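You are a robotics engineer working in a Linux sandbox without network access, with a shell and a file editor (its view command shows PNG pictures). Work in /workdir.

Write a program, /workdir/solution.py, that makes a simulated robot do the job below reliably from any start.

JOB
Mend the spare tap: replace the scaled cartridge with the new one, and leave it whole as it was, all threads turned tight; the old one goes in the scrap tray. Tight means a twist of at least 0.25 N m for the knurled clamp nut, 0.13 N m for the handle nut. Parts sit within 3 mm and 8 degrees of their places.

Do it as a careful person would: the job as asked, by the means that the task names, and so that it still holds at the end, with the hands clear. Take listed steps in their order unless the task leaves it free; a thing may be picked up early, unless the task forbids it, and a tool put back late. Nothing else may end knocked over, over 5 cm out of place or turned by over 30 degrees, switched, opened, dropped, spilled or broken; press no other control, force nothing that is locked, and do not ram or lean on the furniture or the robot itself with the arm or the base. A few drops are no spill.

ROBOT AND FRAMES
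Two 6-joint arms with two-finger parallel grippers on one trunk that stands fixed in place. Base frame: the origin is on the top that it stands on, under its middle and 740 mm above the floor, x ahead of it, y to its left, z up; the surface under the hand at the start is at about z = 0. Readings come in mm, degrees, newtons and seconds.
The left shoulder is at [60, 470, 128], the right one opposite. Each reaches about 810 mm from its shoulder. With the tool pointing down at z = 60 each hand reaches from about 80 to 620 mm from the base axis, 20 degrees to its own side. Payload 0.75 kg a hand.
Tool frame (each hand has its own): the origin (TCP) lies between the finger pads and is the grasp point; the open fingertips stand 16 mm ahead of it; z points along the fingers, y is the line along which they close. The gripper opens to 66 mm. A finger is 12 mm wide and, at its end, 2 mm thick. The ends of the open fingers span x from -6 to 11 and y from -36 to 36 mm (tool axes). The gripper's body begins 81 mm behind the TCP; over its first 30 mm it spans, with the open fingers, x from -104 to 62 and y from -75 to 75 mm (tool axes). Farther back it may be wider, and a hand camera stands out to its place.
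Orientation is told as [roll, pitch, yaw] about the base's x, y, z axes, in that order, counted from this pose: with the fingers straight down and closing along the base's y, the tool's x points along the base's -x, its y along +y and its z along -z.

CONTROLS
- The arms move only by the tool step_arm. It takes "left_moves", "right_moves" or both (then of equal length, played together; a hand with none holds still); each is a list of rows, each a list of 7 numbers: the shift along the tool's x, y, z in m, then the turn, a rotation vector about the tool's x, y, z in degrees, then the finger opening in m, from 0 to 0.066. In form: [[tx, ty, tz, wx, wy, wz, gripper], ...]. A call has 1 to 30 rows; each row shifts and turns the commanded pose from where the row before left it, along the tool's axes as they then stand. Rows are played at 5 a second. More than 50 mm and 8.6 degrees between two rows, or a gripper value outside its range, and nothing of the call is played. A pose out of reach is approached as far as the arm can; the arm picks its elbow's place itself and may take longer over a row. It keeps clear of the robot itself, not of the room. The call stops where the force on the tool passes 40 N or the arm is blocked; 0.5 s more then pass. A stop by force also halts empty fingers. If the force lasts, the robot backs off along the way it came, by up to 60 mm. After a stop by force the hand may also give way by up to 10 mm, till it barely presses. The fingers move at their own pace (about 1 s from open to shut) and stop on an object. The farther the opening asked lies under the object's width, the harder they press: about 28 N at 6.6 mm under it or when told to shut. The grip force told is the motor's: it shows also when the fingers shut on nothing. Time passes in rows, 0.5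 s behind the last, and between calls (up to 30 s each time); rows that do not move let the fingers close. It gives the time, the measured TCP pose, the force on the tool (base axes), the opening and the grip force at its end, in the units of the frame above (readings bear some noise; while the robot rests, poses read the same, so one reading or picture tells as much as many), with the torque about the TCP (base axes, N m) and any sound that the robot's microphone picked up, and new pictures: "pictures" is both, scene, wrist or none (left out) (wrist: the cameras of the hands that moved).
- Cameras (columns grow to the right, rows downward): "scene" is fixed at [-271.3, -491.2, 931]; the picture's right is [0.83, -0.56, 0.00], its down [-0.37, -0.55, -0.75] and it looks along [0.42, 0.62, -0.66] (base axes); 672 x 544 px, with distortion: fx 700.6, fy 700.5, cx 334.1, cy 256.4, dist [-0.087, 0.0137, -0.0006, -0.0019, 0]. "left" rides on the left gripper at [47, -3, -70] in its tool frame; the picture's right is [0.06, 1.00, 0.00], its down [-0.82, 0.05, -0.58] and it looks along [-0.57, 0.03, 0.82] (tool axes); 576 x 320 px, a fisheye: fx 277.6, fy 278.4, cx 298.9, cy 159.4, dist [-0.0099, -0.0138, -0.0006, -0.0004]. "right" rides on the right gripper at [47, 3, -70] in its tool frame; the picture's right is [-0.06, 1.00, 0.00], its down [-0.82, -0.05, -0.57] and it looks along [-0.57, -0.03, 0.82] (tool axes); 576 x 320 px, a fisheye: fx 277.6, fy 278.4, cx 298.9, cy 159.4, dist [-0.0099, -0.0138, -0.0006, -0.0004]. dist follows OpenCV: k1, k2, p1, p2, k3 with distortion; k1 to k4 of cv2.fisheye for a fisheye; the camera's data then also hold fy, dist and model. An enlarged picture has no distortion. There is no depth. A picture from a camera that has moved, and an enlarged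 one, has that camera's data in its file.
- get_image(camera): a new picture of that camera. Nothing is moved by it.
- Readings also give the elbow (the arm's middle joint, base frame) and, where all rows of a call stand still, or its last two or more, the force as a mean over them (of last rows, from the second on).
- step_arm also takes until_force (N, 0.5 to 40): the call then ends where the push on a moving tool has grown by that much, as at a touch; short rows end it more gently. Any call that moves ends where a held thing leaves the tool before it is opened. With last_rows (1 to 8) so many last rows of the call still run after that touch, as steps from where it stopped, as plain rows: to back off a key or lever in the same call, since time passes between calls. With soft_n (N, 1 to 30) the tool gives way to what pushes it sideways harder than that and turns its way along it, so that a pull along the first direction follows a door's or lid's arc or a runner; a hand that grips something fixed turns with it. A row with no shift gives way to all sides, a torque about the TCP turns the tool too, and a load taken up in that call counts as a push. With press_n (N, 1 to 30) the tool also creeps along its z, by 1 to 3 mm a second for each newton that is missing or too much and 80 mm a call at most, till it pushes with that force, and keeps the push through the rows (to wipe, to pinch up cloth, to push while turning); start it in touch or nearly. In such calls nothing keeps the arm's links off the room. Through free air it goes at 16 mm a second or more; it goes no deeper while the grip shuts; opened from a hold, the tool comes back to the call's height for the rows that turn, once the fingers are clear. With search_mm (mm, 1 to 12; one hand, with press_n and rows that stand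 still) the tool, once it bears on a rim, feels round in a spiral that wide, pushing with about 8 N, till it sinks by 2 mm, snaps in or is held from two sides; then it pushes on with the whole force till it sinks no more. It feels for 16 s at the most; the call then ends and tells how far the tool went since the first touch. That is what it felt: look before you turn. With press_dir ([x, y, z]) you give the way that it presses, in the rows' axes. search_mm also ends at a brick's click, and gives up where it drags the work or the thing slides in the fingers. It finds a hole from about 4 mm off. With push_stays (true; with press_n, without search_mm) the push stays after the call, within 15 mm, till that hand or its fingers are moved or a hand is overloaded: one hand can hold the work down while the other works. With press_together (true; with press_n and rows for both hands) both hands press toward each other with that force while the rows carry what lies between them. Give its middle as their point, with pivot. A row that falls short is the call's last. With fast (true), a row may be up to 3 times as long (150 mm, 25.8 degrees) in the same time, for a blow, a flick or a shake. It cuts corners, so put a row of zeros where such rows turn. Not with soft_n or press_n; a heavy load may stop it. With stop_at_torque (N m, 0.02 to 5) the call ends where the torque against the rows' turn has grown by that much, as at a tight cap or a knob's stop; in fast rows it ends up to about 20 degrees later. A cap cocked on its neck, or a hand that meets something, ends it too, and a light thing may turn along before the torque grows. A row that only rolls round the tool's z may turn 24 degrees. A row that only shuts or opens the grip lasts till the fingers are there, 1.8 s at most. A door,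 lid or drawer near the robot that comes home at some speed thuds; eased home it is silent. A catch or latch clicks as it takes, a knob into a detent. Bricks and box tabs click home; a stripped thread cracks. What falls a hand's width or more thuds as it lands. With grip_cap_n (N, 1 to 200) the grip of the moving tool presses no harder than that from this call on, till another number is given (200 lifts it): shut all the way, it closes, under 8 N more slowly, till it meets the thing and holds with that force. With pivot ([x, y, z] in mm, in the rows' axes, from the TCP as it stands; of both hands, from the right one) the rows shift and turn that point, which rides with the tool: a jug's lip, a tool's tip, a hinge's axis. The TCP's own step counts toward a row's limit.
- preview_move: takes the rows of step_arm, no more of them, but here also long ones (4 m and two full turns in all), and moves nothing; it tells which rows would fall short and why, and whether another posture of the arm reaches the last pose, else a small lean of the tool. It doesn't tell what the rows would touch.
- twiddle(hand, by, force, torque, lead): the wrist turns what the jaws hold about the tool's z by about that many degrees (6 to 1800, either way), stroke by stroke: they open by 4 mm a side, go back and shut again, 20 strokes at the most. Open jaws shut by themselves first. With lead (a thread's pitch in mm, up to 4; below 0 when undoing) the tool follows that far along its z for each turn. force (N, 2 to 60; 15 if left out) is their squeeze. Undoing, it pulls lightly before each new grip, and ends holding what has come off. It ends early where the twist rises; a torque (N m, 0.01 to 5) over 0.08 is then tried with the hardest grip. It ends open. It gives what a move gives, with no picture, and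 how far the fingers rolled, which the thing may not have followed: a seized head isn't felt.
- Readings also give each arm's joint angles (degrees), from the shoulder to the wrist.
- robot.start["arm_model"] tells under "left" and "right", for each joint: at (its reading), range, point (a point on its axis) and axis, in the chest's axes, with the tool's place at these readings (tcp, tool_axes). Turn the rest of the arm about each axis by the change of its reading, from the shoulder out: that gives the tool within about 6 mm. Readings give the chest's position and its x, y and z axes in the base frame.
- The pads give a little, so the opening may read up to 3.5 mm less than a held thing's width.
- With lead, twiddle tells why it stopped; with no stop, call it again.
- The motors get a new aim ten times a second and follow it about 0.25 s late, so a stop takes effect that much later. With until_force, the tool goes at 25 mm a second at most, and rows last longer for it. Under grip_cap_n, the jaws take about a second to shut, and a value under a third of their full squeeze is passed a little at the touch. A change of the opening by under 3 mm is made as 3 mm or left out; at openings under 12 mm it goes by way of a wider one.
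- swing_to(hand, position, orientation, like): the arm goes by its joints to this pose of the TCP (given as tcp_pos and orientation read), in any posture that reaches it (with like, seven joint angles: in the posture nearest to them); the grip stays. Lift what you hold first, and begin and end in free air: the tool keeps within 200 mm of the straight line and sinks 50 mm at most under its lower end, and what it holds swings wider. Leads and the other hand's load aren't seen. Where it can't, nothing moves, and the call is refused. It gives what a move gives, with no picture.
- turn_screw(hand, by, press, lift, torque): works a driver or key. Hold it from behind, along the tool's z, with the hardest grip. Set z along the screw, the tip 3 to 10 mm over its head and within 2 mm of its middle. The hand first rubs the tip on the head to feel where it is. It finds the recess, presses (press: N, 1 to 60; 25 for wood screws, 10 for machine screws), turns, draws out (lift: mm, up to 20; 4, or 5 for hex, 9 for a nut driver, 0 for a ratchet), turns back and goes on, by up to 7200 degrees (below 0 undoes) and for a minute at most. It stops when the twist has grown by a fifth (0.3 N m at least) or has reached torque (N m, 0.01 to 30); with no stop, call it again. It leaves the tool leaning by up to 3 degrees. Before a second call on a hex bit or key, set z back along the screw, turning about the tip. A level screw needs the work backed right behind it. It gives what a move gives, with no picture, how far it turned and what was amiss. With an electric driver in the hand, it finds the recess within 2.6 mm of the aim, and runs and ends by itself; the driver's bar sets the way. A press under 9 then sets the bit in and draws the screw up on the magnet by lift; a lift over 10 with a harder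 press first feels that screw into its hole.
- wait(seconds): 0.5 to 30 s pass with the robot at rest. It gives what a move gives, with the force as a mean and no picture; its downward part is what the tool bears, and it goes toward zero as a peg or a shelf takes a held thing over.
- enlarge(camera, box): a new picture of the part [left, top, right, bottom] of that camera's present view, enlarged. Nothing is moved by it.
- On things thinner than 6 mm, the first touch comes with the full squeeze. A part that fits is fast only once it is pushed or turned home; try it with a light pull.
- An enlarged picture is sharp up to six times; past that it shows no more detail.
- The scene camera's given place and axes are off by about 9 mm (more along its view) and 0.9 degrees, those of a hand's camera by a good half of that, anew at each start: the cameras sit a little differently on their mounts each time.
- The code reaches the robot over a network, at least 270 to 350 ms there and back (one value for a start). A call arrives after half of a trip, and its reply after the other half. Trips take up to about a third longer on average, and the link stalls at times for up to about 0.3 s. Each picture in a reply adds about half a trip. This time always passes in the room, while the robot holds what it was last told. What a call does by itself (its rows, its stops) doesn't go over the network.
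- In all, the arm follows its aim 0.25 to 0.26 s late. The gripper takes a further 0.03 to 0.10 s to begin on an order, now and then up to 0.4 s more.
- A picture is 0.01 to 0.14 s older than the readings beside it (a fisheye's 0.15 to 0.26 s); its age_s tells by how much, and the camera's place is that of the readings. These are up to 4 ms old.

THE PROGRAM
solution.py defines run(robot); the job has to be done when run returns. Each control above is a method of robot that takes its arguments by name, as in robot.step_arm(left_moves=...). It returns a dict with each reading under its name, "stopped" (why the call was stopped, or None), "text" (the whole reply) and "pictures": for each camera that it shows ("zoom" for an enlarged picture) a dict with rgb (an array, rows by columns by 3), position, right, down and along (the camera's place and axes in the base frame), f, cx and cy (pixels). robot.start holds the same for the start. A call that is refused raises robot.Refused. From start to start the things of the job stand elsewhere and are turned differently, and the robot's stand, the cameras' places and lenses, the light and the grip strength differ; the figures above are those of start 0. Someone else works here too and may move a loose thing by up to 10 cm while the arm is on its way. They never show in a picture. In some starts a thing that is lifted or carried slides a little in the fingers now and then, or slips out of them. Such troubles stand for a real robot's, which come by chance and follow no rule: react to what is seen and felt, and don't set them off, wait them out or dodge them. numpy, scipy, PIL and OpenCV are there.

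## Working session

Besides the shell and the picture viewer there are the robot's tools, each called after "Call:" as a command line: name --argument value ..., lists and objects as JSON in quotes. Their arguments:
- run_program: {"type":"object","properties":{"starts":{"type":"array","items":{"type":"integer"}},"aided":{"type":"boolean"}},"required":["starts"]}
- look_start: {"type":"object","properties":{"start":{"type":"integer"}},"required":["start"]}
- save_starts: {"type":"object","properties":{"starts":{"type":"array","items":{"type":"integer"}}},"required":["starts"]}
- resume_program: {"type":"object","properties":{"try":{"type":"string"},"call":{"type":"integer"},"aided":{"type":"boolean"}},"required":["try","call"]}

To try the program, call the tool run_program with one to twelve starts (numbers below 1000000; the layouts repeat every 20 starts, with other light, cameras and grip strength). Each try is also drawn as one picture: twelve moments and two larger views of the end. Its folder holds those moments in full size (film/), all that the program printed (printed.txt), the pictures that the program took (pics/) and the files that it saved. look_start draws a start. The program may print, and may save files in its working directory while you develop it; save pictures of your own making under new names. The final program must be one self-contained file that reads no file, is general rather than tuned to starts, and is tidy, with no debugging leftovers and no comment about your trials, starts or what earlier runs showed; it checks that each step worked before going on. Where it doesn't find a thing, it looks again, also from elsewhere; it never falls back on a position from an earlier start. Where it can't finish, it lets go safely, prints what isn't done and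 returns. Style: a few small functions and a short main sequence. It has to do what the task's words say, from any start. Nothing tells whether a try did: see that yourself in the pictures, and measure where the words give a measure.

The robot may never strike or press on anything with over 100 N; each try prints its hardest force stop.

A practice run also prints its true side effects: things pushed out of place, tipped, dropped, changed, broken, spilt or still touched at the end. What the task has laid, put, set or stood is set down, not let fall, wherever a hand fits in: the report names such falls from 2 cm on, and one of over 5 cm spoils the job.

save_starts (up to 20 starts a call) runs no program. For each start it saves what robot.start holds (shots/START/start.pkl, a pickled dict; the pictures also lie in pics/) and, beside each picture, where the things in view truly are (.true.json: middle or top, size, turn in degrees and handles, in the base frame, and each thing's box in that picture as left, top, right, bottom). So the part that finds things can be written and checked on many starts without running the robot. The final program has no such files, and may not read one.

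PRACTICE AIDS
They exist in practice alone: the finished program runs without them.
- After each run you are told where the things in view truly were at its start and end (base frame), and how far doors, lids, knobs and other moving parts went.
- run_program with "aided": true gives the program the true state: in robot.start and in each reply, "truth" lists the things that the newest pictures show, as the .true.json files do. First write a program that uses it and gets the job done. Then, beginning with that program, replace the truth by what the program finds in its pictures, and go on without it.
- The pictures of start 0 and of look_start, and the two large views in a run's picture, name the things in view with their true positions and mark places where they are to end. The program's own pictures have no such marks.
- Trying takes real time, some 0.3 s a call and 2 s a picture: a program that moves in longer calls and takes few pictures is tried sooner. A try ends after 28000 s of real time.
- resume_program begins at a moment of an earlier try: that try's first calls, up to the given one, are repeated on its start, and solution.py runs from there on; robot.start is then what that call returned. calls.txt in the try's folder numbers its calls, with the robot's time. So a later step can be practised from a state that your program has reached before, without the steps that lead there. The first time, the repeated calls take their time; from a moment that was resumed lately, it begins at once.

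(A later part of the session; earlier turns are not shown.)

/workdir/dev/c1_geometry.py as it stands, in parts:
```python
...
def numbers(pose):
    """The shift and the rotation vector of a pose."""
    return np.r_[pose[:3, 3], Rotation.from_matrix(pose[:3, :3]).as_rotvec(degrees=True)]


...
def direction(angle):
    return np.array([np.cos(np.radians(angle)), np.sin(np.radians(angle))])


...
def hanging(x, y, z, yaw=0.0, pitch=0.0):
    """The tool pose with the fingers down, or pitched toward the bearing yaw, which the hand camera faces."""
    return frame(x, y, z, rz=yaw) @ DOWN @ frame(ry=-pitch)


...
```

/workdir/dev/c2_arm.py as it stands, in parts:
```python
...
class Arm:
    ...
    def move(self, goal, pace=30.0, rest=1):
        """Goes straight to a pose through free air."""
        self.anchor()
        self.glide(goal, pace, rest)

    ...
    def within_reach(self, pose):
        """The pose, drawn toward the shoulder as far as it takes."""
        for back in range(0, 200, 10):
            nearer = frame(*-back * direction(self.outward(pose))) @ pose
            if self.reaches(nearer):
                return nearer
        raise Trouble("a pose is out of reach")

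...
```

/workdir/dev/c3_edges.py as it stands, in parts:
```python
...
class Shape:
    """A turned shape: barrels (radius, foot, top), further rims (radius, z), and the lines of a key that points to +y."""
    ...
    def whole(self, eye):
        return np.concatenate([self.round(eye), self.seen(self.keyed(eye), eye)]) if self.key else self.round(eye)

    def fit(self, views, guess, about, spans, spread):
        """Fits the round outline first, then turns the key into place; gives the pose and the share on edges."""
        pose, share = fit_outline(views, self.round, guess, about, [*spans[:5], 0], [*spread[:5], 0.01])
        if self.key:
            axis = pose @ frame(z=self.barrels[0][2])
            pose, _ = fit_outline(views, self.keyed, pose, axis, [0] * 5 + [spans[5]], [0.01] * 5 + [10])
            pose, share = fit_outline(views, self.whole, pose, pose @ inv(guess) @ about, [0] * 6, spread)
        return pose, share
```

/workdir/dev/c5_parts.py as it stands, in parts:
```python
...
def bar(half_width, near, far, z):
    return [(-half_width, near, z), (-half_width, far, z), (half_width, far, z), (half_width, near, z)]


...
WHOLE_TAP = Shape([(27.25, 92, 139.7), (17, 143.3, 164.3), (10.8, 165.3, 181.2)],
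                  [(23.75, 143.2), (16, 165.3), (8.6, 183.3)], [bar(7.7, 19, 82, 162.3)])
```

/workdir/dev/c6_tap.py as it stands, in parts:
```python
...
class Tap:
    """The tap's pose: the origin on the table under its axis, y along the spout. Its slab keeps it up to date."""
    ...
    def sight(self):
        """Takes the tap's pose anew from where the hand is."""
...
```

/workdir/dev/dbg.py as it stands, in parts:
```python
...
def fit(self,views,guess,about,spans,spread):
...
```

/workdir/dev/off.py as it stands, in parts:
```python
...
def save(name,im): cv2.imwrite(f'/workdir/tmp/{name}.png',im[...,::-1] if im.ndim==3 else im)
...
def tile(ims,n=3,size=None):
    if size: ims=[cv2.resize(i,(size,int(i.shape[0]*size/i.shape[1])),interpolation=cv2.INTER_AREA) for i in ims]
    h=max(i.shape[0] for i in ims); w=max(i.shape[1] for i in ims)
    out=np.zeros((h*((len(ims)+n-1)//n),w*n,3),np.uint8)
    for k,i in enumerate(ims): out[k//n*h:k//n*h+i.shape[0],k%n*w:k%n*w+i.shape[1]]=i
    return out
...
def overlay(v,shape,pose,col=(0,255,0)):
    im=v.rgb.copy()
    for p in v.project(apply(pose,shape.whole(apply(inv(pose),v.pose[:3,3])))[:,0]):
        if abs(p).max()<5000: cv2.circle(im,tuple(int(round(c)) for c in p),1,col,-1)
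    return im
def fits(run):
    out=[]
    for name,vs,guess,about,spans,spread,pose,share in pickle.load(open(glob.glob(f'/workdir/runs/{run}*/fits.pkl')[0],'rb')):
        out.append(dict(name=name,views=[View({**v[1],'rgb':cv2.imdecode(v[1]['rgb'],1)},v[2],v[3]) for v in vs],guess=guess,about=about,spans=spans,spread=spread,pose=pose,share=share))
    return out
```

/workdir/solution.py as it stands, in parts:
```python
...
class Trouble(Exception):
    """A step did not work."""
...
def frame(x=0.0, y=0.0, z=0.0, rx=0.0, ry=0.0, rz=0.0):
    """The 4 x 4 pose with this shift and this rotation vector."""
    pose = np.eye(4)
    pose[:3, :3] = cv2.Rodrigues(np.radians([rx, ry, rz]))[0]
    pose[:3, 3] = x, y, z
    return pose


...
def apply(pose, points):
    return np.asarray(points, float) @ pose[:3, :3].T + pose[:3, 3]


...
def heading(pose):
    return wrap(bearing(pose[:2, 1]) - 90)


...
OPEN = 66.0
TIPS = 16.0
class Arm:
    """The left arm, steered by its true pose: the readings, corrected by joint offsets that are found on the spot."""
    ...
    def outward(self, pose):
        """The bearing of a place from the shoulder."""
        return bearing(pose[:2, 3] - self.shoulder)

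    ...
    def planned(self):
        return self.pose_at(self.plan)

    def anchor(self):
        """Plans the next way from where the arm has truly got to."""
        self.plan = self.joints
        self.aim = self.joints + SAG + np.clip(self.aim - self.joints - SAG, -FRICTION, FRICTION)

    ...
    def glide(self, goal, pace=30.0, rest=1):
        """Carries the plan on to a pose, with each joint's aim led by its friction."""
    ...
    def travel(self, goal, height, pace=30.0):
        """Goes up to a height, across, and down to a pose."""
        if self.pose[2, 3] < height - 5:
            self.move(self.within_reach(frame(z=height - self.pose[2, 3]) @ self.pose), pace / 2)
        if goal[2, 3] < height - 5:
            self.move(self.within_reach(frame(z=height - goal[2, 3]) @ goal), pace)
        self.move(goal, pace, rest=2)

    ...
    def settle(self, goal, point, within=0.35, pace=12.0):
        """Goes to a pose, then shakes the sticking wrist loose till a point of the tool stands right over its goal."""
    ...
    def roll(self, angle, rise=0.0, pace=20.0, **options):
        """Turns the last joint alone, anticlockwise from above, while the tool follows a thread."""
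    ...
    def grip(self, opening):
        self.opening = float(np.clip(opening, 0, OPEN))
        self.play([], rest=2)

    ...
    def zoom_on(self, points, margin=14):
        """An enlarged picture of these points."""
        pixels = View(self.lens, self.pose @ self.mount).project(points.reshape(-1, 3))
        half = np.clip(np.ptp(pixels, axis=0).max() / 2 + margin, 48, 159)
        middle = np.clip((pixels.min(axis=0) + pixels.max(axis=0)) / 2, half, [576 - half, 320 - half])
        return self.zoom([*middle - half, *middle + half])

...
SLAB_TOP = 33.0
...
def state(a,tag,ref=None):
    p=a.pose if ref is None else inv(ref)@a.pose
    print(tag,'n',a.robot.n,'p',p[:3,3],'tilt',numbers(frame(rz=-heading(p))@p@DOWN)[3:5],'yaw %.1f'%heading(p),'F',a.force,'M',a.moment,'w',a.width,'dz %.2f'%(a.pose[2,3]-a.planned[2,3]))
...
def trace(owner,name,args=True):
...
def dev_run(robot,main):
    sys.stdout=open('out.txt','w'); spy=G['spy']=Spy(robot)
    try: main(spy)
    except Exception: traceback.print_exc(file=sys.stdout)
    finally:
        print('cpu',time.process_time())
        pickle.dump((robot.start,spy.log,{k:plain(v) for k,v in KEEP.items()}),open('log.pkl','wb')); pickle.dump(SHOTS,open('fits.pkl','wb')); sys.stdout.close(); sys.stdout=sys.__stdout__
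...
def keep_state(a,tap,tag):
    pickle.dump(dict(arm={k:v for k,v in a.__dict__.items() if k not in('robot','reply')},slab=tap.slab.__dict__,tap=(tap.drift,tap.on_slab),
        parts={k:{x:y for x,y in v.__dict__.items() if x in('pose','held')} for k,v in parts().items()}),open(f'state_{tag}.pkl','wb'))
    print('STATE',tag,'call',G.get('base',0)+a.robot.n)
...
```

```bash
cd /workdir; cat dev/c5_parts.py dev/c6_tap.py dev/dbg.py dev/e1.py dev/mk.sh dev/out.sh dev/off.py dev/fits.py dev/show.py
```

```text
# ---------------------------------------------------------------- the parts of the tap

class Part(Shape):
    """A part: seat is the height of its foot on the tap, tips how far above that the fingertips take it."""

    def __init__(self, name, seat, tips, barrels, rims, key=()):
        super().__init__(barrels, rims, key)
        self.name, self.seat, self.tips = name, seat, tips
        self.width = 2 * max(radius for radius, foot, top in barrels if foot < tips < top)


def bar(half_width, near, far, z):
    return [(-half_width, near, z), (-half_width, far, z), (half_width, far, z), (half_width, near, z)]


LEVER = [bar(7.7, 19, 82, 19)]
LUG_AND_STEM = [bar(3.3, 15, 19, 31.3), bar(4.4, -4.4, 4.4, 68.7) + [(-4.4, -4.4, 68.7)]]
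CARTRIDGE = [(14.9, 0.7, 31.3), (10.75, 31.3, 47)], [(9, 49)], LUG_AND_STEM

HANDLE_NUT = Part("handle nut", 165.3, 6.5, [(10.8, 0, 15.9)], [(8.6, 18)])
HANDLE = Part("handle", 143.3, 7, [(17, 0, 21)], [(16, 22), (2.7, 22)], LEVER)
DOME = Part("dome cover", 92, 26, [(27.25, 0, 47.7)], [(23.75, 51.2), (11.8, 51.2)])
RING = Part("stop ring", 127.4, 3.5, [(16.9, 0, 10.3)], [(11.6, 10.3)])
CLAMP_NUT = Part("clamp nut", 106.2, 9, [(23.7, 0, 20.3)], [(22.7, 21.3), (11, 21.3)])
OLD = Part("old cartridge", 92, 35, *CARTRIDGE)
NEW = Part("new cartridge", 92, 35, *CARTRIDGE)
WHOLE_TAP = Shape([(27.25, 92, 139.7), (17, 143.3, 164.3), (10.8, 165.3, 181.2)],
                  [(23.75, 143.2), (16, 165.3), (8.6, 183.3)], [bar(7.7, 19, 82, 162.3)])


# ---------------------------------------------------------------- finding the tap

FINGER = ([(12.42, 11.46, -5), (8.29, 1.94, 16)], [(8.29, -0.11, 16), (-1.65, -0.11, 16), (-12.56, 2.96, -15)])


def look_down(arm, place, height):
    """Takes the hand camera to where it has a free view of a place on the table."""
    yaw = arm.outward(frame(*place))
    arm.travel(arm.within_reach(hanging(*place - direction(yaw) * (0.33 * height - 22), height, yaw)), height)
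    return arm.look()


def fit_mount(arm):
    """Corrects the camera's mount by the outline of the open fingers; tells whether that worked."""
    view = arm.zoom([175, 55, 435, 315])
    view.pose = arm.mount
    finger = np.concatenate([polyline(chain) for chain in FINGER]) + [0, arm.width / 2, 0]
    fingers, share = fit_outline([view], lambda _: np.concatenate([finger, finger * [1, -1, 1]]), np.eye(4), np.eye(4),
                                 [10, 10, 10, 0, 0, 0], [4, 4, 4, 0.3, 0.3, 0.6])
    if share > 0.6:
        arm.mount = inv(fingers) @ arm.mount
    return share > 0.6


def find_slab(arm):
    for place in ((280, 220), (280, 400), (280, 40), (430, 220), (130, 150)):
        middle = Slab(place).middle(look_down(arm, np.array(place, float), 270))
        if middle is not None:
            return Slab(middle).middle(look_down(arm, middle, 270))


def circle_round(arm, middle):
    """Views of a place from many sides, heights and leans."""
    for yaw, height, pitch in ((0, 290, 0), (50, 245, -12), (100, 285, 8), (75, 240, 0), (20, 240, 10),
                               (-20, 250, -15), (-60, 290, -5), (-100, 245, 0), (-130, 270, -12)):
        back = 40 + np.tan(np.radians(pitch)) * (height - 60)
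        arm.move(hanging(*middle - direction(yaw) * back, height, yaw, pitch), rest=2)
        yield arm.look()


class Tap:
    """The tap's pose: the origin on the table under its axis, y along the spout. Its slab keeps it up to date."""

    def __init__(self, arm):
        self.arm, self.drift = arm, np.eye(4)
        middle = find_slab(arm)
        if middle is None:
            raise Trouble("the tap was not found")
        if not fit_mount(arm):
            raise Trouble("the fingers were not seen")
        self.slab, views = Slab(middle), list(circle_round(arm, middle))
        self.slab.calibrate(arm, views)
        guess = frame(*middle)
        self.on_slab, _ = WHOLE_TAP.fit(views, guess, guess @ frame(z=140), [70, 70, 0, 0, 0, 180], [5, 5, 1, 0.1, 0.1, 5])
        views = [self.close_up(yaw) for yaw in (-90, 0, 90)]
        self.on_slab, share = WHOLE_TAP.fit(views, self.on_slab, self.on_slab @ frame(z=140), [2, 2, 0, 0, 0, 3],
                                            [3, 3, 1, 0.02, 0.02, 3])
        if share < 0.35:
            raise Trouble("the tap was not recognised")

    @property
    def pose(self):
        return self.drift @ self.on_slab

    def close_up(self, yaw):
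        self.arm.move(self.pose @ hanging(0, 0, 225, yaw), rest=2)
        self.sight()
        view = self.arm.zoom_on(apply(self.pose, np.concatenate([circle(28, 110), circle(30, 183)])))
        view.pose = inv(self.drift) @ view.pose
        return view

    def sight(self):
        """Takes the tap's pose anew from where the hand is."""
        view = self.arm.look()
        camera = self.slab.locate(view.lens, inv(self.drift) @ view.pose)
        if camera is None:
            raise Trouble("the tap's slab is not where it was")
        self.drift = view.pose @ inv(camera)
        return self.pose
import pickle, sys, traceback, time, functools
np.set_printoptions(precision=2, suppress=True, linewidth=170)
KEEP={}; SHOTS=[]; G={}
class Spy:
    def __init__(s,robot): s.r=robot; s.start=robot.start; s.Refused=robot.Refused; s.n=0; s.log=[]; s.t=0
    def __getattr__(s,name):
        f=getattr(s.r,name)
        def g(**k):
            r=f(**k); s.n+=1; s.t=r.get('t',s.t)
            s.log.append((name,k,{a:b for a,b in r.items() if a not in('pictures','text')}))
            if r.get('truth'): G.setdefault('truth',{}).update({t['name']:t for t in r['truth']})
            extra=[l for l in r['text'].split('\n') if l and not l.startswith(('t:','left_','right_','chest','pictures')) and 'joints allow' not in l and 'of its own' not in l and l!='taken']
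            if extra: print('  #',s.n,name,extra)
            return r
        return g
def state(a,tag,ref=None):
    p=a.pose if ref is None else inv(ref)@a.pose
    print(tag,'n',a.robot.n,'p',p[:3,3],'tilt',numbers(frame(rz=-heading(p))@p@DOWN)[3:5],'yaw %.1f'%heading(p),'F',a.force,'M',a.moment,'w',a.width,'dz %.2f'%(a.pose[2,3]-a.planned[2,3]))
def tell(a,*names):
    for t in a.robot.get_image(camera='scene').get('truth',[]):
        if any(n in t['name'] for n in names): print('   truth',{k:v for k,v in t.items() if k not in('box','size')})
def short(v):
    if isinstance(v,np.ndarray) and v.shape==(4,4): return str(numbers(v))
    if isinstance(v,tuple): return '('+', '.join(short(x) for x in v)+')'
    if isinstance(v,(float,np.floating)): return '%.2f'%v
    if isinstance(v,Shape): return getattr(v,'name','tap')
    if isinstance(v,(View,Arm,Tap,Slab,list,dict)) or callable(v) or type(v).__name__=='Job': return '.'
    return str(v)
def trace(owner,name,args=True):
    f=owner[name] if isinstance(owner,dict) else getattr(owner,name)
    def g(*a,**k):
        G['d']=G.get('d',0)+1
        try: r=f(*a,**k)
        except Exception as e: print(' '*G['d']+name,'RAISES',repr(e),'n',G['spy'].n); raise
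        finally: G['d']-=1
        print(' '*G['d']+name,*( [short(x) for x in a if short(x)!='.'] if args else []),'->',short(r),'n',G['spy'].n,'t %.0f'%G['spy'].t); sys.stdout.flush()
        return r
    if isinstance(owner,dict): owner[name]=g
    else: setattr(owner,name,g)
_fit=Shape.fit
def fit(self,views,guess,about,spans,spread):
    pose,share=_fit(self,views,guess,about,spans,spread)
    v=views[0]; im=v.rgb.copy()
    for p in v.project(apply(pose,self.whole(apply(inv(pose),v.pose[:3,3])))[:,0]):
        if abs(p).max()<5000: cv2.circle(im,tuple(int(round(c)) for c in p),1,(0,255,0),-1)
    k=len(SHOTS); cv2.putText(im,'%d %s %.2f n%d'%(k,getattr(self,'name','tap'),share,G['spy'].n),(5,25),0,0.8,(255,255,0),2)
    cv2.imwrite('fit%03d.jpg'%k,im[...,::-1])
    SHOTS.append((getattr(self,'name','tap'),[('View',{**x.lens,'rgb':cv2.imencode('.png',x.rgb)[1]},x.pose,x.joints) for x in views],guess,about,spans,spread,pose,share))
    print(' '*G.get('d',0)+' fit',k,getattr(self,'name','tap'),'off',numbers(inv(about)@pose@inv(guess)@about),'share %.2f'%share)
    return pose,share
Shape.fit=fit
def plain(v):
    if isinstance(v,View): return ('View',v.lens,v.pose,v.joints)
    if isinstance(v,list): return [plain(x) for x in v]
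    return v
def dev_run(robot,main):
    sys.stdout=open('out.txt','w'); spy=G['spy']=Spy(robot)
    try: main(spy)
    except Exception: traceback.print_exc(file=sys.stdout)
    finally:
        print('cpu',time.process_time())
        pickle.dump((robot.start,spy.log,{k:plain(v) for k,v in KEEP.items()}),open('log.pkl','wb')); pickle.dump(SHOTS,open('fits.pkl','wb')); sys.stdout.close(); sys.stdout=sys.__stdout__
def parts(): return {k:v for k,v in globals().items() if isinstance(v,Part)}
def keep_state(a,tap,tag):
    pickle.dump(dict(arm={k:v for k,v in a.__dict__.items() if k not in('robot','reply')},slab=tap.slab.__dict__,tap=(tap.drift,tap.on_slab),
        parts={k:{x:y for x,y in v.__dict__.items() if x in('pose','held')} for k,v in parts().items()}),open(f'state_{tag}.pkl','wb'))
    print('STATE',tag,'call',G.get('base',0)+a.robot.n)
def restore(robot,run,tag,base=0):
    S=pickle.load(open(f'/workdir/runs/{run}/state_{tag}.pkl','rb')); G['base']=base
    a=Arm.__new__(Arm); a.__dict__.update(S['arm']); a.robot=robot; a.note(robot.wait(seconds=0.5))
    tap=Tap.__new__(Tap); tap.arm=a; tap.slab=Slab.__new__(Slab); tap.slab.__dict__.update(S['slab']); tap.drift,tap.on_slab=S['tap']
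    for k,v in S['parts'].items(): globals()[k].__dict__.update(v)
    return a,tap
def side(a,name,p,r=48):
    L=pickle.load(open('/workdir/shots/0/start.pkl','rb'))['pictures']['scene']
    q=apply(inv(View(L).pose),np.array(p,float)+[-10,-5,0]); c=q[:2]/q[2]*L['f']+[L['cx'],L['cy']]
    KEEP.setdefault(name,[]).append(View(a.robot.enlarge(camera='scene',box=[int(c[0]-r),int(c[1]-r),int(c[0]+r),int(c[1]+r)])['pictures']['zoom']))
def main(robot):
    a=Arm(robot)
    for n in ('fit_mount','find_slab'): trace(globals(),n)
    trace(Tap,'sight'); trace(Slab,'middle'); trace(globals(),'fit_outline',False)
    tap=Tap(a); print('offsets',a.offsets,'slab',tap.slab.height,np.median(norm(tap.slab.miss,axis=1)),len(tap.slab.patches),'play',tap.slab.found[10:].reshape(-1,6).std(0))
    keep_state(a,tap,'cal')
def run(robot): dev_run(robot,main)
#!/bin/sh
cd /workdir; cat dev/c[0-9]_*.py dev/dbg.py dev/$1.py > solution.py
#!/bin/sh
cd /workdir; n=${1:-$(ls runs | tail -1 | cut -c1-3)}; for d in runs/${n}_*/; do echo "== $d $(wc -l < ${d}calls.txt) calls"; if [ -n "$2" ]; then grep -E "$2" ${d}out.txt; else cat ${d}out.txt; fi; done
import sys,pickle,glob,os
ns={}
src=''.join(open(f).read() for f in sorted(glob.glob('/workdir/dev/c[0-9]_*.py')))
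exec(compile(src,'core','exec'),globals())
np.set_printoptions(precision=2, suppress=True, linewidth=160)
def unplain(v):
    if isinstance(v,tuple) and len(v)==4 and isinstance(v[0],str) and v[0]=='View': return View(v[1],v[2],v[3])
    if isinstance(v,list): return [unplain(x) for x in v]
    return v
def load(run):
    st,log,K=pickle.load(open(f'/workdir/runs/{run}/log.pkl','rb')); return st,log,{k:unplain(v) for k,v in K.items()}
def save(name,im): cv2.imwrite(f'/workdir/tmp/{name}.png',im[...,::-1] if im.ndim==3 else im)
class Fake:
    def __init__(s,st): s.start=st
def tile(ims,n=3,size=None):
    if size: ims=[cv2.resize(i,(size,int(i.shape[0]*size/i.shape[1])),interpolation=cv2.INTER_AREA) for i in ims]
    h=max(i.shape[0] for i in ims); w=max(i.shape[1] for i in ims)
    out=np.zeros((h*((len(ims)+n-1)//n),w*n,3),np.uint8)
    for k,i in enumerate(ims): out[k//n*h:k//n*h+i.shape[0],k%n*w:k%n*w+i.shape[1]]=i
    return out
def field(v):
    if not hasattr(v,'fld'):
        s=tones(v); gx,gy=cv2.Sobel(s,-1,1,0)/8,cv2.Sobel(s,-1,0,1)/8
        xx,yy,xy=(gx*gx).sum(2),(gy*gy).sum(2),(gx*gy).sum(2)
        v.fld=np.dstack([xx-yy,2*xy])/(xx+yy+0.02**2)[...,None]
    return v.fld
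def circ(r,z,n=90):
    t=np.linspace(0,2*np.pi,n,endpoint=False)[:,None]+[0,0.002]
    return np.dstack([r*np.cos(t),r*np.sin(t),np.full(t.shape,float(z))])
def cscore(V,T,r,z):
    s=0
    for v in V:
        p,n,ins=across(v,apply(T,circ(r,z))); d=np.c_[n[:,0]**2-n[:,1]**2,2*n[:,0]*n[:,1]]
        s+=np.mean((sample(field(v),p[None])[0]*d).sum(1)*ins)
    return s/len(V)
def peaks(V,T,rs,zs,n=12):
    S=np.array([[cscore(V,T,r,z) for r in rs] for z in zs]).astype(np.float32)
    m=(S==cv2.dilate(S,np.ones((7,5))))
    out=sorted([(round(float(S[i,j]),2),round(float(rs[j]),2),round(float(zs[i]),2)) for i,j in zip(*np.nonzero(m))],reverse=True)[:n]
    return out,S
def draw(v,pieces,col=(0,255,0),im=None):
    im=v.rgb.copy() if im is None else im
    for p in v.project(pieces[:,0]):
        if abs(p).max()<5000: im[max(0,int(round(p[1]))):int(round(p[1]))+1,max(0,int(round(p[0]))):int(round(p[0]))+1]=col; cv2.circle(im,tuple(int(round(c)) for c in p),1,col,-1)
    return im
def overlay(v,shape,pose,col=(0,255,0)):
    im=v.rgb.copy()
    for p in v.project(apply(pose,shape.whole(apply(inv(pose),v.pose[:3,3])))[:,0]):
        if abs(p).max()<5000: cv2.circle(im,tuple(int(round(c)) for c in p),1,col,-1)
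    return im
def fits(run):
    out=[]
    for name,vs,guess,about,spans,spread,pose,share in pickle.load(open(glob.glob(f'/workdir/runs/{run}*/fits.pkl')[0],'rb')):
        out.append(dict(name=name,views=[View({**v[1],'rgb':cv2.imdecode(v[1]['rgb'],1)},v[2],v[3]) for v in vs],guess=guess,about=about,spans=spans,spread=spread,pose=pose,share=share))
    return out
import sys,cv2,glob,numpy as np
# fits.py cols size run:k/k/k run:a-b ...
cols,size=int(sys.argv[1]),int(sys.argv[2]); ims=[]
for a in sys.argv[3:]:
    run,ks=a.split(':')
    for d in sorted(glob.glob(f'/workdir/runs/{run}*')):
        for k in ks.split('/'):
            for i in (range(int(k.split('-')[0]),int(k.split('-')[1])+1) if '-' in k else [int(k)]):
                im=cv2.imread(f'{d}/fit{i:03d}.jpg')
                if im is not None: ims.append(cv2.resize(im,(size,int(size*im.shape[0]/im.shape[1])),interpolation=cv2.INTER_AREA))
out=np.zeros((size*((len(ims)+cols-1)//cols),size*cols,3),np.uint8)
for k,i in enumerate(ims): out[k//cols*size:k//cols*size+i.shape[0],k%cols*size:k%cols*size+size]=i[:size]
cv2.imwrite('/workdir/tmp/a.png',out)
exec(open('/workdir/dev/off.py').read())
run=sorted(os.listdir('/workdir/runs'))[-1]
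st,log,K=load(run)
ims=[]
for k in sys.argv[1].split(','):
    if ':' in k:
        k,i=k.split(':',1); ims+=[K[k][int(j)].rgb for j in i.split('/')]
    else: ims+=[v.rgb for v in K[k]]
save('a',tile(ims,int(sys.argv[2]) if len(sys.argv)>2 else 3,int(sys.argv[3]) if len(sys.argv)>3 else 450))
```

View /workdir/start0/pics/000_scene.png

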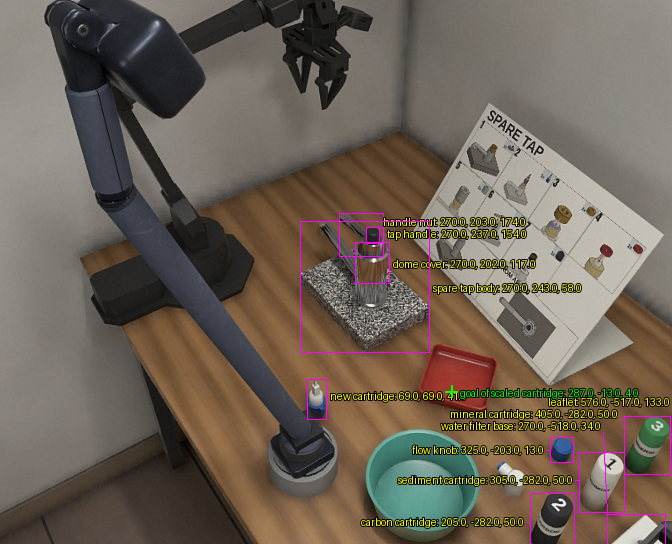

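```bash
cd /workdir; ls runs; sh dev/out.sh 019; cat shots/0/pics/000_scene.true.json | head -150 | tr -d ' \n' | cut -c1-3500
```

```text
002_start1
003_start0
004_start0
005_start0
005_start1
005_start2
006_start0
007_start0
008_start0
009_start0
010_start0
011_start0
012_start0
013_start0
014_start0
015_start0
016_start0
017_start0
018_start0
019_start0
019_start11
019_start7
== runs/019_start0/ 32 calls
 middle -> [257.04 219.57] n 2 t 3
 middle -> [259.32 223.6 ] n 4 t 5
find_slab -> [259.32 223.6 ] n 4 t 5
 fit_outline -> ([ 0.06  4.16 -2.67  0.15  0.06 -0.48], 0.94) n 5 t 5
fit_mount -> True n 5 t 5
fit_outline -> ([280.63 207.98  -0.58  -0.02  -0.     0.  ], 0.73) n 23 t 40
fit_outline -> ([280.63 207.98  -0.58  -0.02  -0.    -1.03], 0.62) n 23 t 40
fit_outline -> ([280.6  208.    -0.62  -0.04   0.01  -0.66], 0.73) n 23 t 40
 fit 0 tap off [ 21.31 -15.52  -0.62  -0.04   0.01  -0.66] share 0.73
sight -> [280.6  207.67  -0.56  -0.06   0.01  -0.7 ] n 25 t 74
sight -> [280.31 208.43  -0.53  -0.06   0.25  -0.74] n 28 t 80
sight -> [279.89 208.17  -0.79  -0.08  -0.02  -0.73] n 31 t 86
fit_outline -> ([280.23 208.15  -0.    -0.04   0.01  -0.66], 0.49) n 32 t 86
fit_outline -> ([280.23 208.15  -0.    -0.04   0.01   0.88], 0.25) n 32 t 86
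fit_outline -> ([280.19 208.17   0.22  -0.04   0.01   0.8 ], 0.45) n 32 t 86
 fit 1 tap off [-0.41  0.17  0.84 -0.    0.    1.46] share 0.45
offsets [ 0.    0.22  0.05 -2.18 -1.91  1.25] slab 33.075223239984645 0.09299557676227962 594 play [0.25 0.25 0.27 0.04 0.05 0.04]
STATE cal call 32
cpu 37.429129798
== runs/019_start11/ 32 calls
 middle -> [317.29 189.98] n 2 t 3
 middle -> [312.44 176.22] n 4 t 5
find_slab -> [312.44 176.22] n 4 t 5
 fit_outline -> ([-2.06 -5.5   5.11  0.05  0.04  0.28], 0.91) n 5 t 5
fit_mount -> True n 5 t 5
fit_outline -> ([322.1  149.85  -1.15  -0.01  -0.    -0.  ], 0.71) n 23 t 39
fit_outline -> ([322.1  149.85  -1.15  -0.01  -0.    -2.19], 0.59) n 23 t 39
fit_outline -> ([322.18 149.83  -1.34  -0.03  -0.01  -1.86], 0.69) n 23 t 39
 fit 0 tap off [  9.73 -26.32  -1.34  -0.03  -0.01  -1.86] share 0.69
sight -> [321.7  149.44  -1.1    0.03   0.12  -1.92] n 25 t 73
sight -> [322.17 150.18  -1.51  -0.03   0.19  -1.87] n 28 t 79
sight -> [321.9  150.21  -1.53   0.02  -0.02  -1.88] n 31 t 84
fit_outline -> ([321.8  150.01  -0.97  -0.02  -0.01  -1.86], 0.51) n 32 t 84
fit_outline -> ([321.8  150.01  -0.97  -0.02  -0.    -1.26], 0.28) n 32 t 84
fit_outline -> ([321.77 150.04  -1.02  -0.02  -0.    -1.31], 0.47) n 32 t 84
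 fit 1 tap off [-0.42  0.19  0.32  0.    0.    0.55] share 0.47
offsets [ 0.    0.15  0.13  1.3  -1.28  0.22] slab 32.60846619034767 0.11195339397686237 656 play [0.11 0.23 0.22 0.04 0.04 0.03]
STATE cal call 32
cpu 38.14245031
== runs/019_start7/ 9 calls
 middle -> [331.88 186.07] n 2 t 3
 middle -> [338.86 165.18] n 4 t 5
find_slab -> [338.86 165.18] n 4 t 5
 fit_outline -> ([-0.22 -3.4   4.33  0.04  0.1  -0.06], 0.94) n 5 t 5
fit_mount -> True n 5 t 5
Traceback (most recent call last):
  File "solution.py", line 771, in dev_run
    try: main(spy)
         ~~~~^^^^^
  File "solution.py", line 795, in main
    tap=Tap(a); print('offsets',a.offsets,'slab',tap.slab.height,np.median(norm(tap.slab.miss,axis=1)),len(tap.slab.patches),'play',tap.slab.found[10:].reshape(-1,6).std(0))
  File "solution.py", line 685, in __init__
    self.slab, views = Slab(middle), list(circle_round(arm, middle))
                                     ~~~~^^^^^^^^^^^^^^^^^^^^^^^^^^^
  File "solution.py", line 671, in circle_round
    arm.move(hanging(*middle - direction(yaw) * back, height, yaw, pitch), rest=2)
    ~~~~~~~~^^^^^^^^^^^^^^^^^^^^^^^^^^^^^^^^^^^^^^^^^^^^^^^^^^^^^^^^^^^^^^^^^^^^^^
  File "solution.py", line 258, in move
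    self.glide(goal, pace, rest)
    ~~~~~~~~~~^^^^^^^^^^^^^^^^^^
  File "solution.py", line 247, in glide
    for self.plan in self.line(goal, pace):
                     ~~~~~~~~~^^^^^^^^^^^^
  File "solution.py", line 233, in line
    start, turn = self.planned, self.solve(goal) - self.plan
                                ~~~~~~~~~~^^^^^^
  File "solution.py", line 174, in solve
    joints = self.inverse(goal, np.array([waist, 0, 100, 0, 80, waist + heading(goal)])) - self.offsets
             ~~~~~~~~~~~~^^^^^^^^^^^^^^^^^^^^^^^^^^^^^^^^^^^^^^^^^^^^^^^^^^^^^^^^^^^^^^^
  File "solution.py", line 169, in inverse
    raise Trouble("a pose is out of reach")
<run_path>.Trouble: a pose is out of reach
cpu 1.890810035
{"time_s":0.0,"things":[{"name":"newcartridge","centre":[69.0,69.0,41.0],"size":[30.0,34.0,81.0],"yaw":-1.0,"tilt":0,"foot_top_z":[0.0,81.0],"box":[307,379,326,419]},{"name":"taphandle","centre":[270.0,237.0,154.0],"size":[33.0,101.0,22.0],"yaw":-180.0,"tilt":0,"foot_top_z":[143.0,165.0],"box":[339,213,383,256]},{"name":"domecover","centre":[270.0,202.0,117.0],"size":[54.0,54.0,50.0],"yaw":180.0,"tilt":0,"foot_top_z":[92.0,143.0],"box":[355,242,389,283]},{"name":"handlenut","centre":[270.0,203.0,174.0],"size":[22.0,22.0,18.0],"yaw":-180.0,"tilt":0,"foot_top_z":[165.0,183.0],"box":[366,227,379,243]},{"name":"scrap","top":[287.0,-13.0,4.0],"size":[104.0,104.0],"yaw":125.0},{"name":"waterfilterbase","centre":[270.0,-518.0,34.0],"size":[340.0,110.0,68.0],"yaw":-90.0,"tilt":0,"foot_top_z":[0.0,68.0],"box":[607,514,665,548]},{"name":"housingseal","centre":[405.0,-427.0,19.0],"size":[55.0,55.0,5.0],"yaw":-90.0,"tilt":0,"foot_top_z":[16.0,21.0]},{"name":"housingseal","centre":[405.0,-517.0,19.0],"size":[55.0,55.0,5.0],"yaw":-90.0,"tilt":0,"foot_top_z":[16.0,21.0]},{"name":"sedimentcartridge","centre":[305.0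,-282.0,50.0],"size":[35.0,35.0,100.0],"yaw":-90.0,"tilt":0,"foot_top_z":[0.0,100.0],"box":[579,452,624,512]},{"name":"sealrest","centre":[405.0,-517.0,8.0],"size":[250.0,44.0,16.0],"yaw":-90.0,"tilt":0,"foot_top_z":[0.0,16.0]},{"name":"carboncartridge","centre":[205.0,-282.0,50.0],"size":[35.0,35.0,100.0],"yaw":-90.0,"tilt":0,"foot_top_z":[0.0,100.0],"box":[530,493,574,550]},{"name":"mineralcartridge","centre":[405.0,-282.0,50.0],"size":[35.0,35.0,100.0],"yaw":-90.0,"tilt":0,"foot_top_z":[0.0,100.0],"box":[624,416,670,474]},{"name":"housingseal","centre":[405.0,-607.0,19.0],"size":[55.0,55.0,5.0],"yaw":-90.0,"tilt":0,"foot_top_z":[16.0,21.0]},{"name":"sparetapbody","centre":[270.0,243.0,58.0],"size":[140.0,241.0,116.0],"yaw":180.0,"tilt":0,"foot_top_z":[0.0,116.0],"box":[300,221,429,352]},{"name":"leaflet","centre":[576.0,-517.0,133.0],"size":[420.0,193.0,265.0],"yaw":-90.0,"tilt":0,"foot_top_z":[0.0,265.0],"box":[681,433,694,460]},{"name":"flowknob","centre":[325.0,-203.0,13.0],"size":[28.0,28.0,26.0],"yaw":-90.0,"tilt":0,"foot_top_z":[0.0,26.0],"box":[550,437,573,462]}]}
```

```bash
cd /workdir; python3 - <<'E'
import re
s=open('dev/c6_tap.py').read()
s=s.replace("arm.move(hanging(*middle - direction(yaw) * back, height, yaw, pitch), rest=2)","arm.move(arm.within_reach(hanging(*middle - direction(yaw) * back, height, yaw, pitch)), rest=2)")
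open('dev/c6_tap.py','w').write(s)
E
cat > tmp/t1.py <<'E'
exec(open('/workdir/dev/off.py').read())
import time
S=Shape(WHOLE_TAP.barrels,WHOLE_TAP.rims,[bar(7.7,19,82,162.3),bar(70,-80,120,33)+[(-70,-80,33)]])
ims=[]
for run in ('019_start0','019_start11'):
    F=fits(run); f=F[0]; t=time.time()
    p,s=S.fit(f['views'],f['guess'],f['about'],f['spans'],f['spread'])
    print(numbers(p),s,numbers(f['pose']),numbers(F[1]['pose']),time.time()-t)
    ims+= [overlay(f['views'][k],S,p) for k in (0,2,7)]
save('a',tile(ims,2))
E
rm -f tmp/a.png; python3 tmp/t1.py
```

```text
[280.69 208.05  -1.1   -0.02   0.02   0.16] 0.6759496 [280.6  208.    -0.62  -0.04   0.01  -0.66] [280.19 208.17   0.22  -0.04   0.01   0.8 ] 9.384248495101929
[322.17 149.87  -1.8    0.     0.03  -0.71] 0.67383033 [322.18 149.83  -1.34  -0.03  -0.01  -1.86] [321.77 150.04  -1.02  -0.02  -0.    -1.31] 9.055387020111084
```

View /workdir/tmp/a.png

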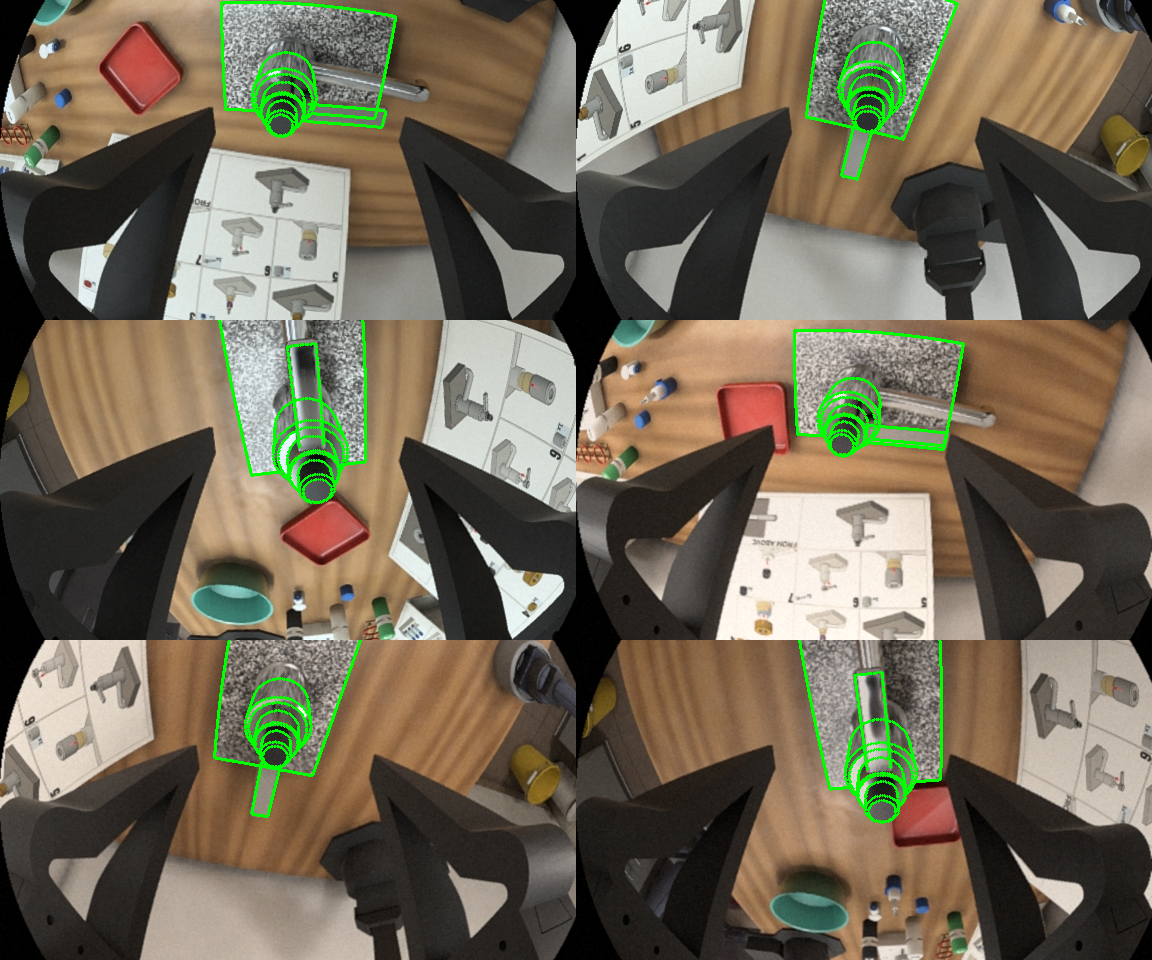

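```bash
cd /workdir; python3 - <<'E'
s=open('dev/c6_tap.py').read()
s=s.replace("""[2, 2, 0, 0, 0, 3],
                                            [3, 3, 1, 0.02, 0.02, 3])""","""[2, 2, 0, 0, 0, 0],
                                            [3, 3, 1, 0.02, 0.02, 0.05])""")
open('dev/c6_tap.py','w').write(s)
s=open('dev/c3_edges.py').read()
s=s.replace("""        if self.key:
            axis = pose @ frame(z=self.barrels[0][2])
            pose, _ =""","""        if self.key and spans[5]:
            axis = pose @ frame(z=self.barrels[0][2])
            pose, _ =""")
open('dev/c3_edges.py','w').write(s)
E
cat > dev/c5_parts.py <<'E'


# ---------------------------------------------------------------- the parts of the tap

TIGHT_FIT = 0.35


class Part(Shape):
    """A part, with its origin under its foot.

    seat and mouth: how high the foot is on the tap when home, and when it first meets its guide.
    tips and yaw: how far above the foot, and from which side, the fingertips take it.
    spot: where it waits, in the tap's frame. thread: its pitch, its length and the twist that makes it tight.
    """

    def __init__(self, name, shape, seat, mouth, tips, spot, yaw=90, thread=None):
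        super().__init__(*shape)
        self.name, self.seat, self.mouth, self.tips, self.spot, self.thread = name, seat, mouth, tips, spot, thread
        self.width = 2 * max(radius for radius, foot, top in self.barrels if foot < tips < top)
        self.grasp = hanging(0, 0, tips + TIPS, yaw)
        self.pose = self.held = None


def bar(half_width, near, far, z):
    return [(-half_width, near, z), (-half_width, far, z), (half_width, far, z), (half_width, near, z)]


def square(half_width, near, far, z):
    return bar(half_width, near, far, z) + [(-half_width, near, z)]


CARTRIDGE = [(14.9, 0.7, 31.3), (10.75, 31.3, 47)], [(9, 49)], [bar(3.3, 15, 19, 31.3), square(4.4, -4.4, 4.4, 68.7)]
HANDLE_NUT = Part("handle nut", ([(10.8, 0, 15.9)], [(8.6, 18)]), 165.3, 173, 6.5, (-5, 325), thread=(1.0, 3.2, 0.19))
HANDLE = Part("handle", ([(17, 0, 21)], [(16, 22), (2.7, 22)], [bar(7.7, 19, 82, 19)]), 143.3, 160.7, 7, (60, 255))
DOME = Part("dome cover", ([(27.25, 0, 47.7)], [(23.75, 51.2), (11.8, 51.2)]), 92, 128, 26, (115, 328))
RING = Part("stop ring", ([(16.9, 0, 10.3)], [(11.6, 10.3)]), 127.4, 141, 3.5, (-5, 255))
CLAMP_NUT = Part("clamp nut", ([(23.7, 0, 20.3)], [(22.7, 21.3), (11, 21.3)]), 106.2, 124, 9, (52, 325), thread=(1.5, 4.9, 0.35))
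OLD = Part("old cartridge", CARTRIDGE, 92, 117, 35, None, yaw=-90)
NEW = Part("new cartridge", CARTRIDGE, 92, 117, 35, (85, 185), yaw=-90)
WHOLE_TAP = Shape([(27.25, 92, 139.7), (17, 143.3, 164.3), (10.8, 165.3, 181.2)], [(23.75, 143.2), (16, 165.3), (8.6, 183.3)],
                  [bar(7.7, 19, 82, 162.3), square(70, -80, 120, SLAB_TOP)])
E
cat > dev/c7_hand.py <<'E'


# ---------------------------------------------------------------- handling a part

CARRY = 225.0
PINCH = frame(z=TIPS - 3)
STROKE = 320.0


def raised(pose, height):
    return frame(z=height) @ pose


def picture_of(arm, part, pose):
    return arm.zoom_on(apply(pose, part.whole(apply(inv(pose), (arm.pose @ arm.mount)[:3, 3]))[:, 0]), margin=22)


def check_hold(arm, part):
    if abs(arm.width + 1 - part.width) > 2.5:
        raise Trouble(f"the {part.name} is not in the fingers")


def close_on(arm, part, pose, grasp):
    """Takes a part that has this pose, with the tool at the pose grasp."""
    arm.settle(grasp, PINCH)
    part.held = inv(grasp) @ pose
    arm.grip(0)
    check_hold(arm, part)


def inspect(arm, part):
    """Measures how the part lies in the fingers."""
    check_hold(arm, part)
    guess = arm.pose @ part.held
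    pose, share = part.fit([picture_of(arm, part, guess)], guess, arm.pose @ PINCH, [4, 0, 5, 0, 8, 10], [3, 0.3, 3, 0.5, 5, 5])
    if share < 0.3:
        raise Trouble(f"the {part.name} was not recognised in the fingers")
    part.held = inv(arm.pose) @ pose


def loosen(arm):
    """Pulls lightly at what the fingers hold; tells whether it came along."""
    arm.anchor()
    start = arm.planned
    for height in (1.3, 2.6, 3.9):
        arm.glide(raised(start, height))
        state(arm, 'loosen')
        if arm.planned[2, 3] - arm.pose[2, 3] > 2.5 or arm.force[2] < -15:
            arm.glide(start)
            return False
    return True


def sink(arm, part, z, push=10.0):
    """Lowers the held part in short steps till it bears on something; gives the height of its foot above z."""
    while True:
        gap = (arm.pose @ part.held)[2, 3] - z
        if arm.force[2] > push or arm.pose[2, 3] - arm.planned[2, 3] > push / 3.5 or gap < -3:
            return gap
        arm.glide(raised(arm.planned, -2.0 if gap > 3 else -1.2))
        state(arm, 'sink %.1f' % ((arm.pose @ part.held)[2, 3] - z))


def let_go(arm, part):
    """Takes the load off a part that stands, and opens the fingers."""
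    arm.glide(raised(arm.planned, max(0.0, arm.pose[2, 3] - arm.planned[2, 3] - 0.7)))
    part.pose, part.held = arm.pose @ part.held, None
    arm.grip(part.width + 14)


def withdraw(arm, height):
    arm.move(arm.within_reach(raised(arm.pose, height)), 10)
    arm.grip(OPEN)


def set_down(arm, part, pose):
    """Stands the held part on the table or in the tray."""
    arm.travel(raised(pose, 30) @ inv(part.held), CARRY)
    inspect(arm, part)
    arm.settle(raised(pose, 6) @ inv(part.held), part.held, within=1.5)
    if abs(sink(arm, part, pose[2, 3], 8)) > 4:
        raise Trouble(f"the {part.name} could not be set down")
    let_go(arm, part)
    withdraw(arm, part.height - part.tips + 10)


def take_off(arm, tap, part):
    """Takes a part off the tap, unscrewing it if it is a nut."""
    pose = raised(tap.pose, part.seat)
    arm.travel(raised(pose @ part.grasp, min(45, CARRY - part.seat - part.tips - TIPS)), CARRY)
    if part.thread:
        unscrew(arm, tap, part)
    else:
        pose = tap.sight() @ frame(z=part.seat)
        close_on(arm, part, pose, pose @ part.grasp)
        if not loosen(arm):
            raise Trouble(f"the {part.name} does not come off")
    arm.move(raised(arm.pose, CARRY - arm.pose[2, 3]), 6)
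    check_hold(arm, part)


def begin_stroke(arm, tap, nut, z, turn):
    """Takes a nut whose foot is at z so that the wrist is free to turn it by a stroke, anticlockwise if turn is 1."""
    yaw = arm.outward(tap.pose) - turn * STROKE / 2
    arm.roll(-turn * STROKE / 2 - arm.joints[5] - arm.offsets[5])
    grasp = tap.sight() @ hanging(0, 0, z + nut.tips + TIPS, yaw - heading(tap.pose))
    close_on(arm, nut, grasp @ inv(nut.grasp), grasp)


def unscrew(arm, tap, nut):
    pitch, length, _ = nut.thread
    rise = pitch * STROKE / 360
    for stroke in range(9):
        begin_stroke(arm, tap, nut, nut.seat + min(length, stroke * rise), 1)
        state(arm, 'gripped', tap.pose)
        arm.roll(STROKE, rise)
        state(arm, 'rolled', tap.pose)
        if (stroke + 1) * rise > length and loosen(arm):
            return
        arm.grip(nut.width + 10)
    raise Trouble(f"the {nut.name} does not come off")


def park(arm, tap, part):
    set_down(arm, part, tap.pose @ frame(*part.spot, rz=-heading(part.grasp)))
E
cat > dev/e2.py <<'E'
def main(robot):
    a=Arm(robot)
    for n in ('fit_mount','find_slab','close_on','inspect','loosen','sink','set_down','take_off'): trace(globals(),n)
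    trace(Tap,'sight'); trace(Arm,'settle')
    tap=Tap(a); print('offsets',a.offsets,'slab',tap.slab.height,np.median(norm(tap.slab.miss,axis=1)),len(tap.slab.patches))
    keep_state(a,tap,'cal')
    for part in (HANDLE_NUT,HANDLE,DOME,RING,CLAMP_NUT):
        take_off(a,tap,part); park(a,tap,part); keep_state(a,tap,part.name.replace(' ','_'))
def run(robot): dev_run(robot,main)
E
sh dev/mk.sh e2; python3 -c "import ast;ast.parse(open('solution.py').read())"
```

```text
(no output)
```

Call:
run_program --starts '[0,7]'

```text
start 0: the program ran to its end; ended at 501 s after 253 calls; force stops 0; side effects: none; picture: runs/020_start0/film.png
truly, at the start (base frame, mm): new cartridge middle [69.0, 69.0, 41.0], turned -1.0 degrees; tap handle middle [270.0, 237.0, 154.0], turned -180.0 degrees; dome cover middle [270.0, 202.0, 117.0], turned 180.0 degrees; handle nut middle [270.0, 203.0, 174.0], turned -180.0 degrees; scrap top [287.0, -13.0, 4.0], turned 125.0 degrees; water filter base middle [270.0, -518.0, 34.0], turned -90.0 degrees; housing seal middle [405.0, -427.0, 19.0], turned -90.0 degrees; housing seal middle [405.0, -517.0, 19.0], turned -90.0 degrees; sediment cartridge middle [305.0, -282.0, 50.0], turned -90.0 degrees; seal rest middle [405.0, -517.0, 8.0], turned -90.0 degrees; carbon cartridge middle [205.0, -282.0, 50.0], turned -90.0 degrees; mineral cartridge middle [405.0, -282.0, 50.0], turned -90.0 degrees; housing seal middle [405.0, -607.0, 19.0], turned -90.0 degrees; spare tap body middle [270.0, 243.0, 58.0], turned 180.0 degrees; leaflet middle [576.0, -517.0, 133.0], turned -90.0 degrees; flow knob middle [325.0, -203.0, 13.0], turned -90.0 degrees
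truly, at the end (base frame, mm): new cartridge middle [69.0, 69.0, 41.0], turned -1.0 degrees; stop ring middle [271.0, 458.0, 5.0], turned 90.0 degrees; tap handle middle [370.0, 458.0, 9.0], turned 91.0 degrees; knurled clamp nut middle [327.0, 526.0, 11.0], turned -93.0 degrees; dome cover middle [388.0, 529.0, 25.0], turned 90.0 degrees; handle nut middle [269.0, 528.0, 9.0], turned -90.0 degrees; scaled cartridge middle [270.0, 205.0, 133.0], turned 180.0 degrees; scrap top [287.0, -13.0, 4.0], turned 125.0 degrees; spare tap body middle [270.0, 243.0, 58.0], turned -180.0 degrees; water filter base middle [270.0, -518.0, 34.0], turned -90.0 degrees; housing seal middle [405.0, -427.0, 19.0], turned -90.0 degrees; housing seal middle [405.0, -517.0, 19.0], turned -90.0 degrees; sediment cartridge middle [305.0, -282.0, 50.0], turned -90.0 degrees; seal rest middle [405.0, -517.0, 8.0], turned -90.0 degrees; carbon cartridge middle [205.0, -282.0, 50.0], turned -90.0 degrees; mineral cartridge middle [405.0, -282.0, 50.0], turned -90.0 degrees

start 7: the program ran to its end; ended at 350 s after 182 calls; force stops 0; side effects: tp ring is still touched; picture: runs/020_start7/film.png
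truly, at the start (base frame, mm): new cartridge middle [264.0, -24.0, 41.0], turned 81.0 degrees; tap handle middle [320.0, 187.0, 154.0], turned -180.0 degrees; dome cover middle [320.0, 152.0, 117.0], turned 180.0 degrees; handle nut middle [320.0, 153.0, 174.0], turned -180.0 degrees; scrap top [428.0, -22.0, 4.0], turned -104.0 degrees; carbon cartridge middle [255.0, -332.0, 50.0], turned -90.0 degrees; sediment cartridge middle [355.0, -332.0, 50.0], turned -90.0 degrees; water filter base middle [320.0, -568.0, 34.0], turned -90.0 degrees; spare tap body middle [320.0, 193.0, 58.0], turned 180.0 degrees; mineral cartridge middle [455.0, -332.0, 50.0], turned -90.0 degrees; housing seal middle [455.0, -477.0, 19.0], turned -90.0 degrees; housing seal middle [455.0, -567.0, 19.0], turned -90.0 degrees; seal rest middle [455.0, -567.0, 8.0], turned -90.0 degrees; leaflet middle [595.0, 281.0, 133.0], turned -86.0 degrees; inlet elbow middle [275.0, -244.0, 18.0], turned -90.0 degrees; flow knob middle [375.0, -253.0, 13.0], turned -90.0 degrees
truly, at the end (base frame, mm): new cartridge middle [264.0, -24.0, 41.0], turned 81.0 degrees; stop ring middle [320.0, 152.0, 132.0], turned -180.0 degrees; tap handle middle [416.0, 408.0, 9.0], turned 90.0 degrees; knurled clamp nut middle [320.0, 153.0, 116.0], turned -180.0 degrees; dome cover middle [434.0, 480.0, 25.0], turned 90.0 degrees; handle nut middle [313.0, 477.0, 9.0], turned -90.0 degrees; scaled cartridge middle [320.0, 155.0, 132.0], turned -180.0 degrees; scrap top [428.0, -22.0, 4.0], turned -104.0 degrees; spare tap body middle [320.0, 193.0, 58.0], turned 180.0 degrees; scrap tray middle [428.0, -22.0, 11.0], turned -104.0 degrees; leaflet middle [595.0, 281.0, 133.0], turned -86.0 degrees; carbon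 cartridge middle [255.0, -332.0, 50.0], turned -90.0 degrees; sediment cartridge middle [355.0, -332.0, 50.0], turned -90.0 degrees; water filter base middle [320.0, -568.0, 34.0], turned -90.0 degrees; mineral cartridge middle [455.0, -332.0, 50.0], turned -90.0 degrees; housing seal middle [455.0, -477.0, 19.0], turned -90.0 degrees
```

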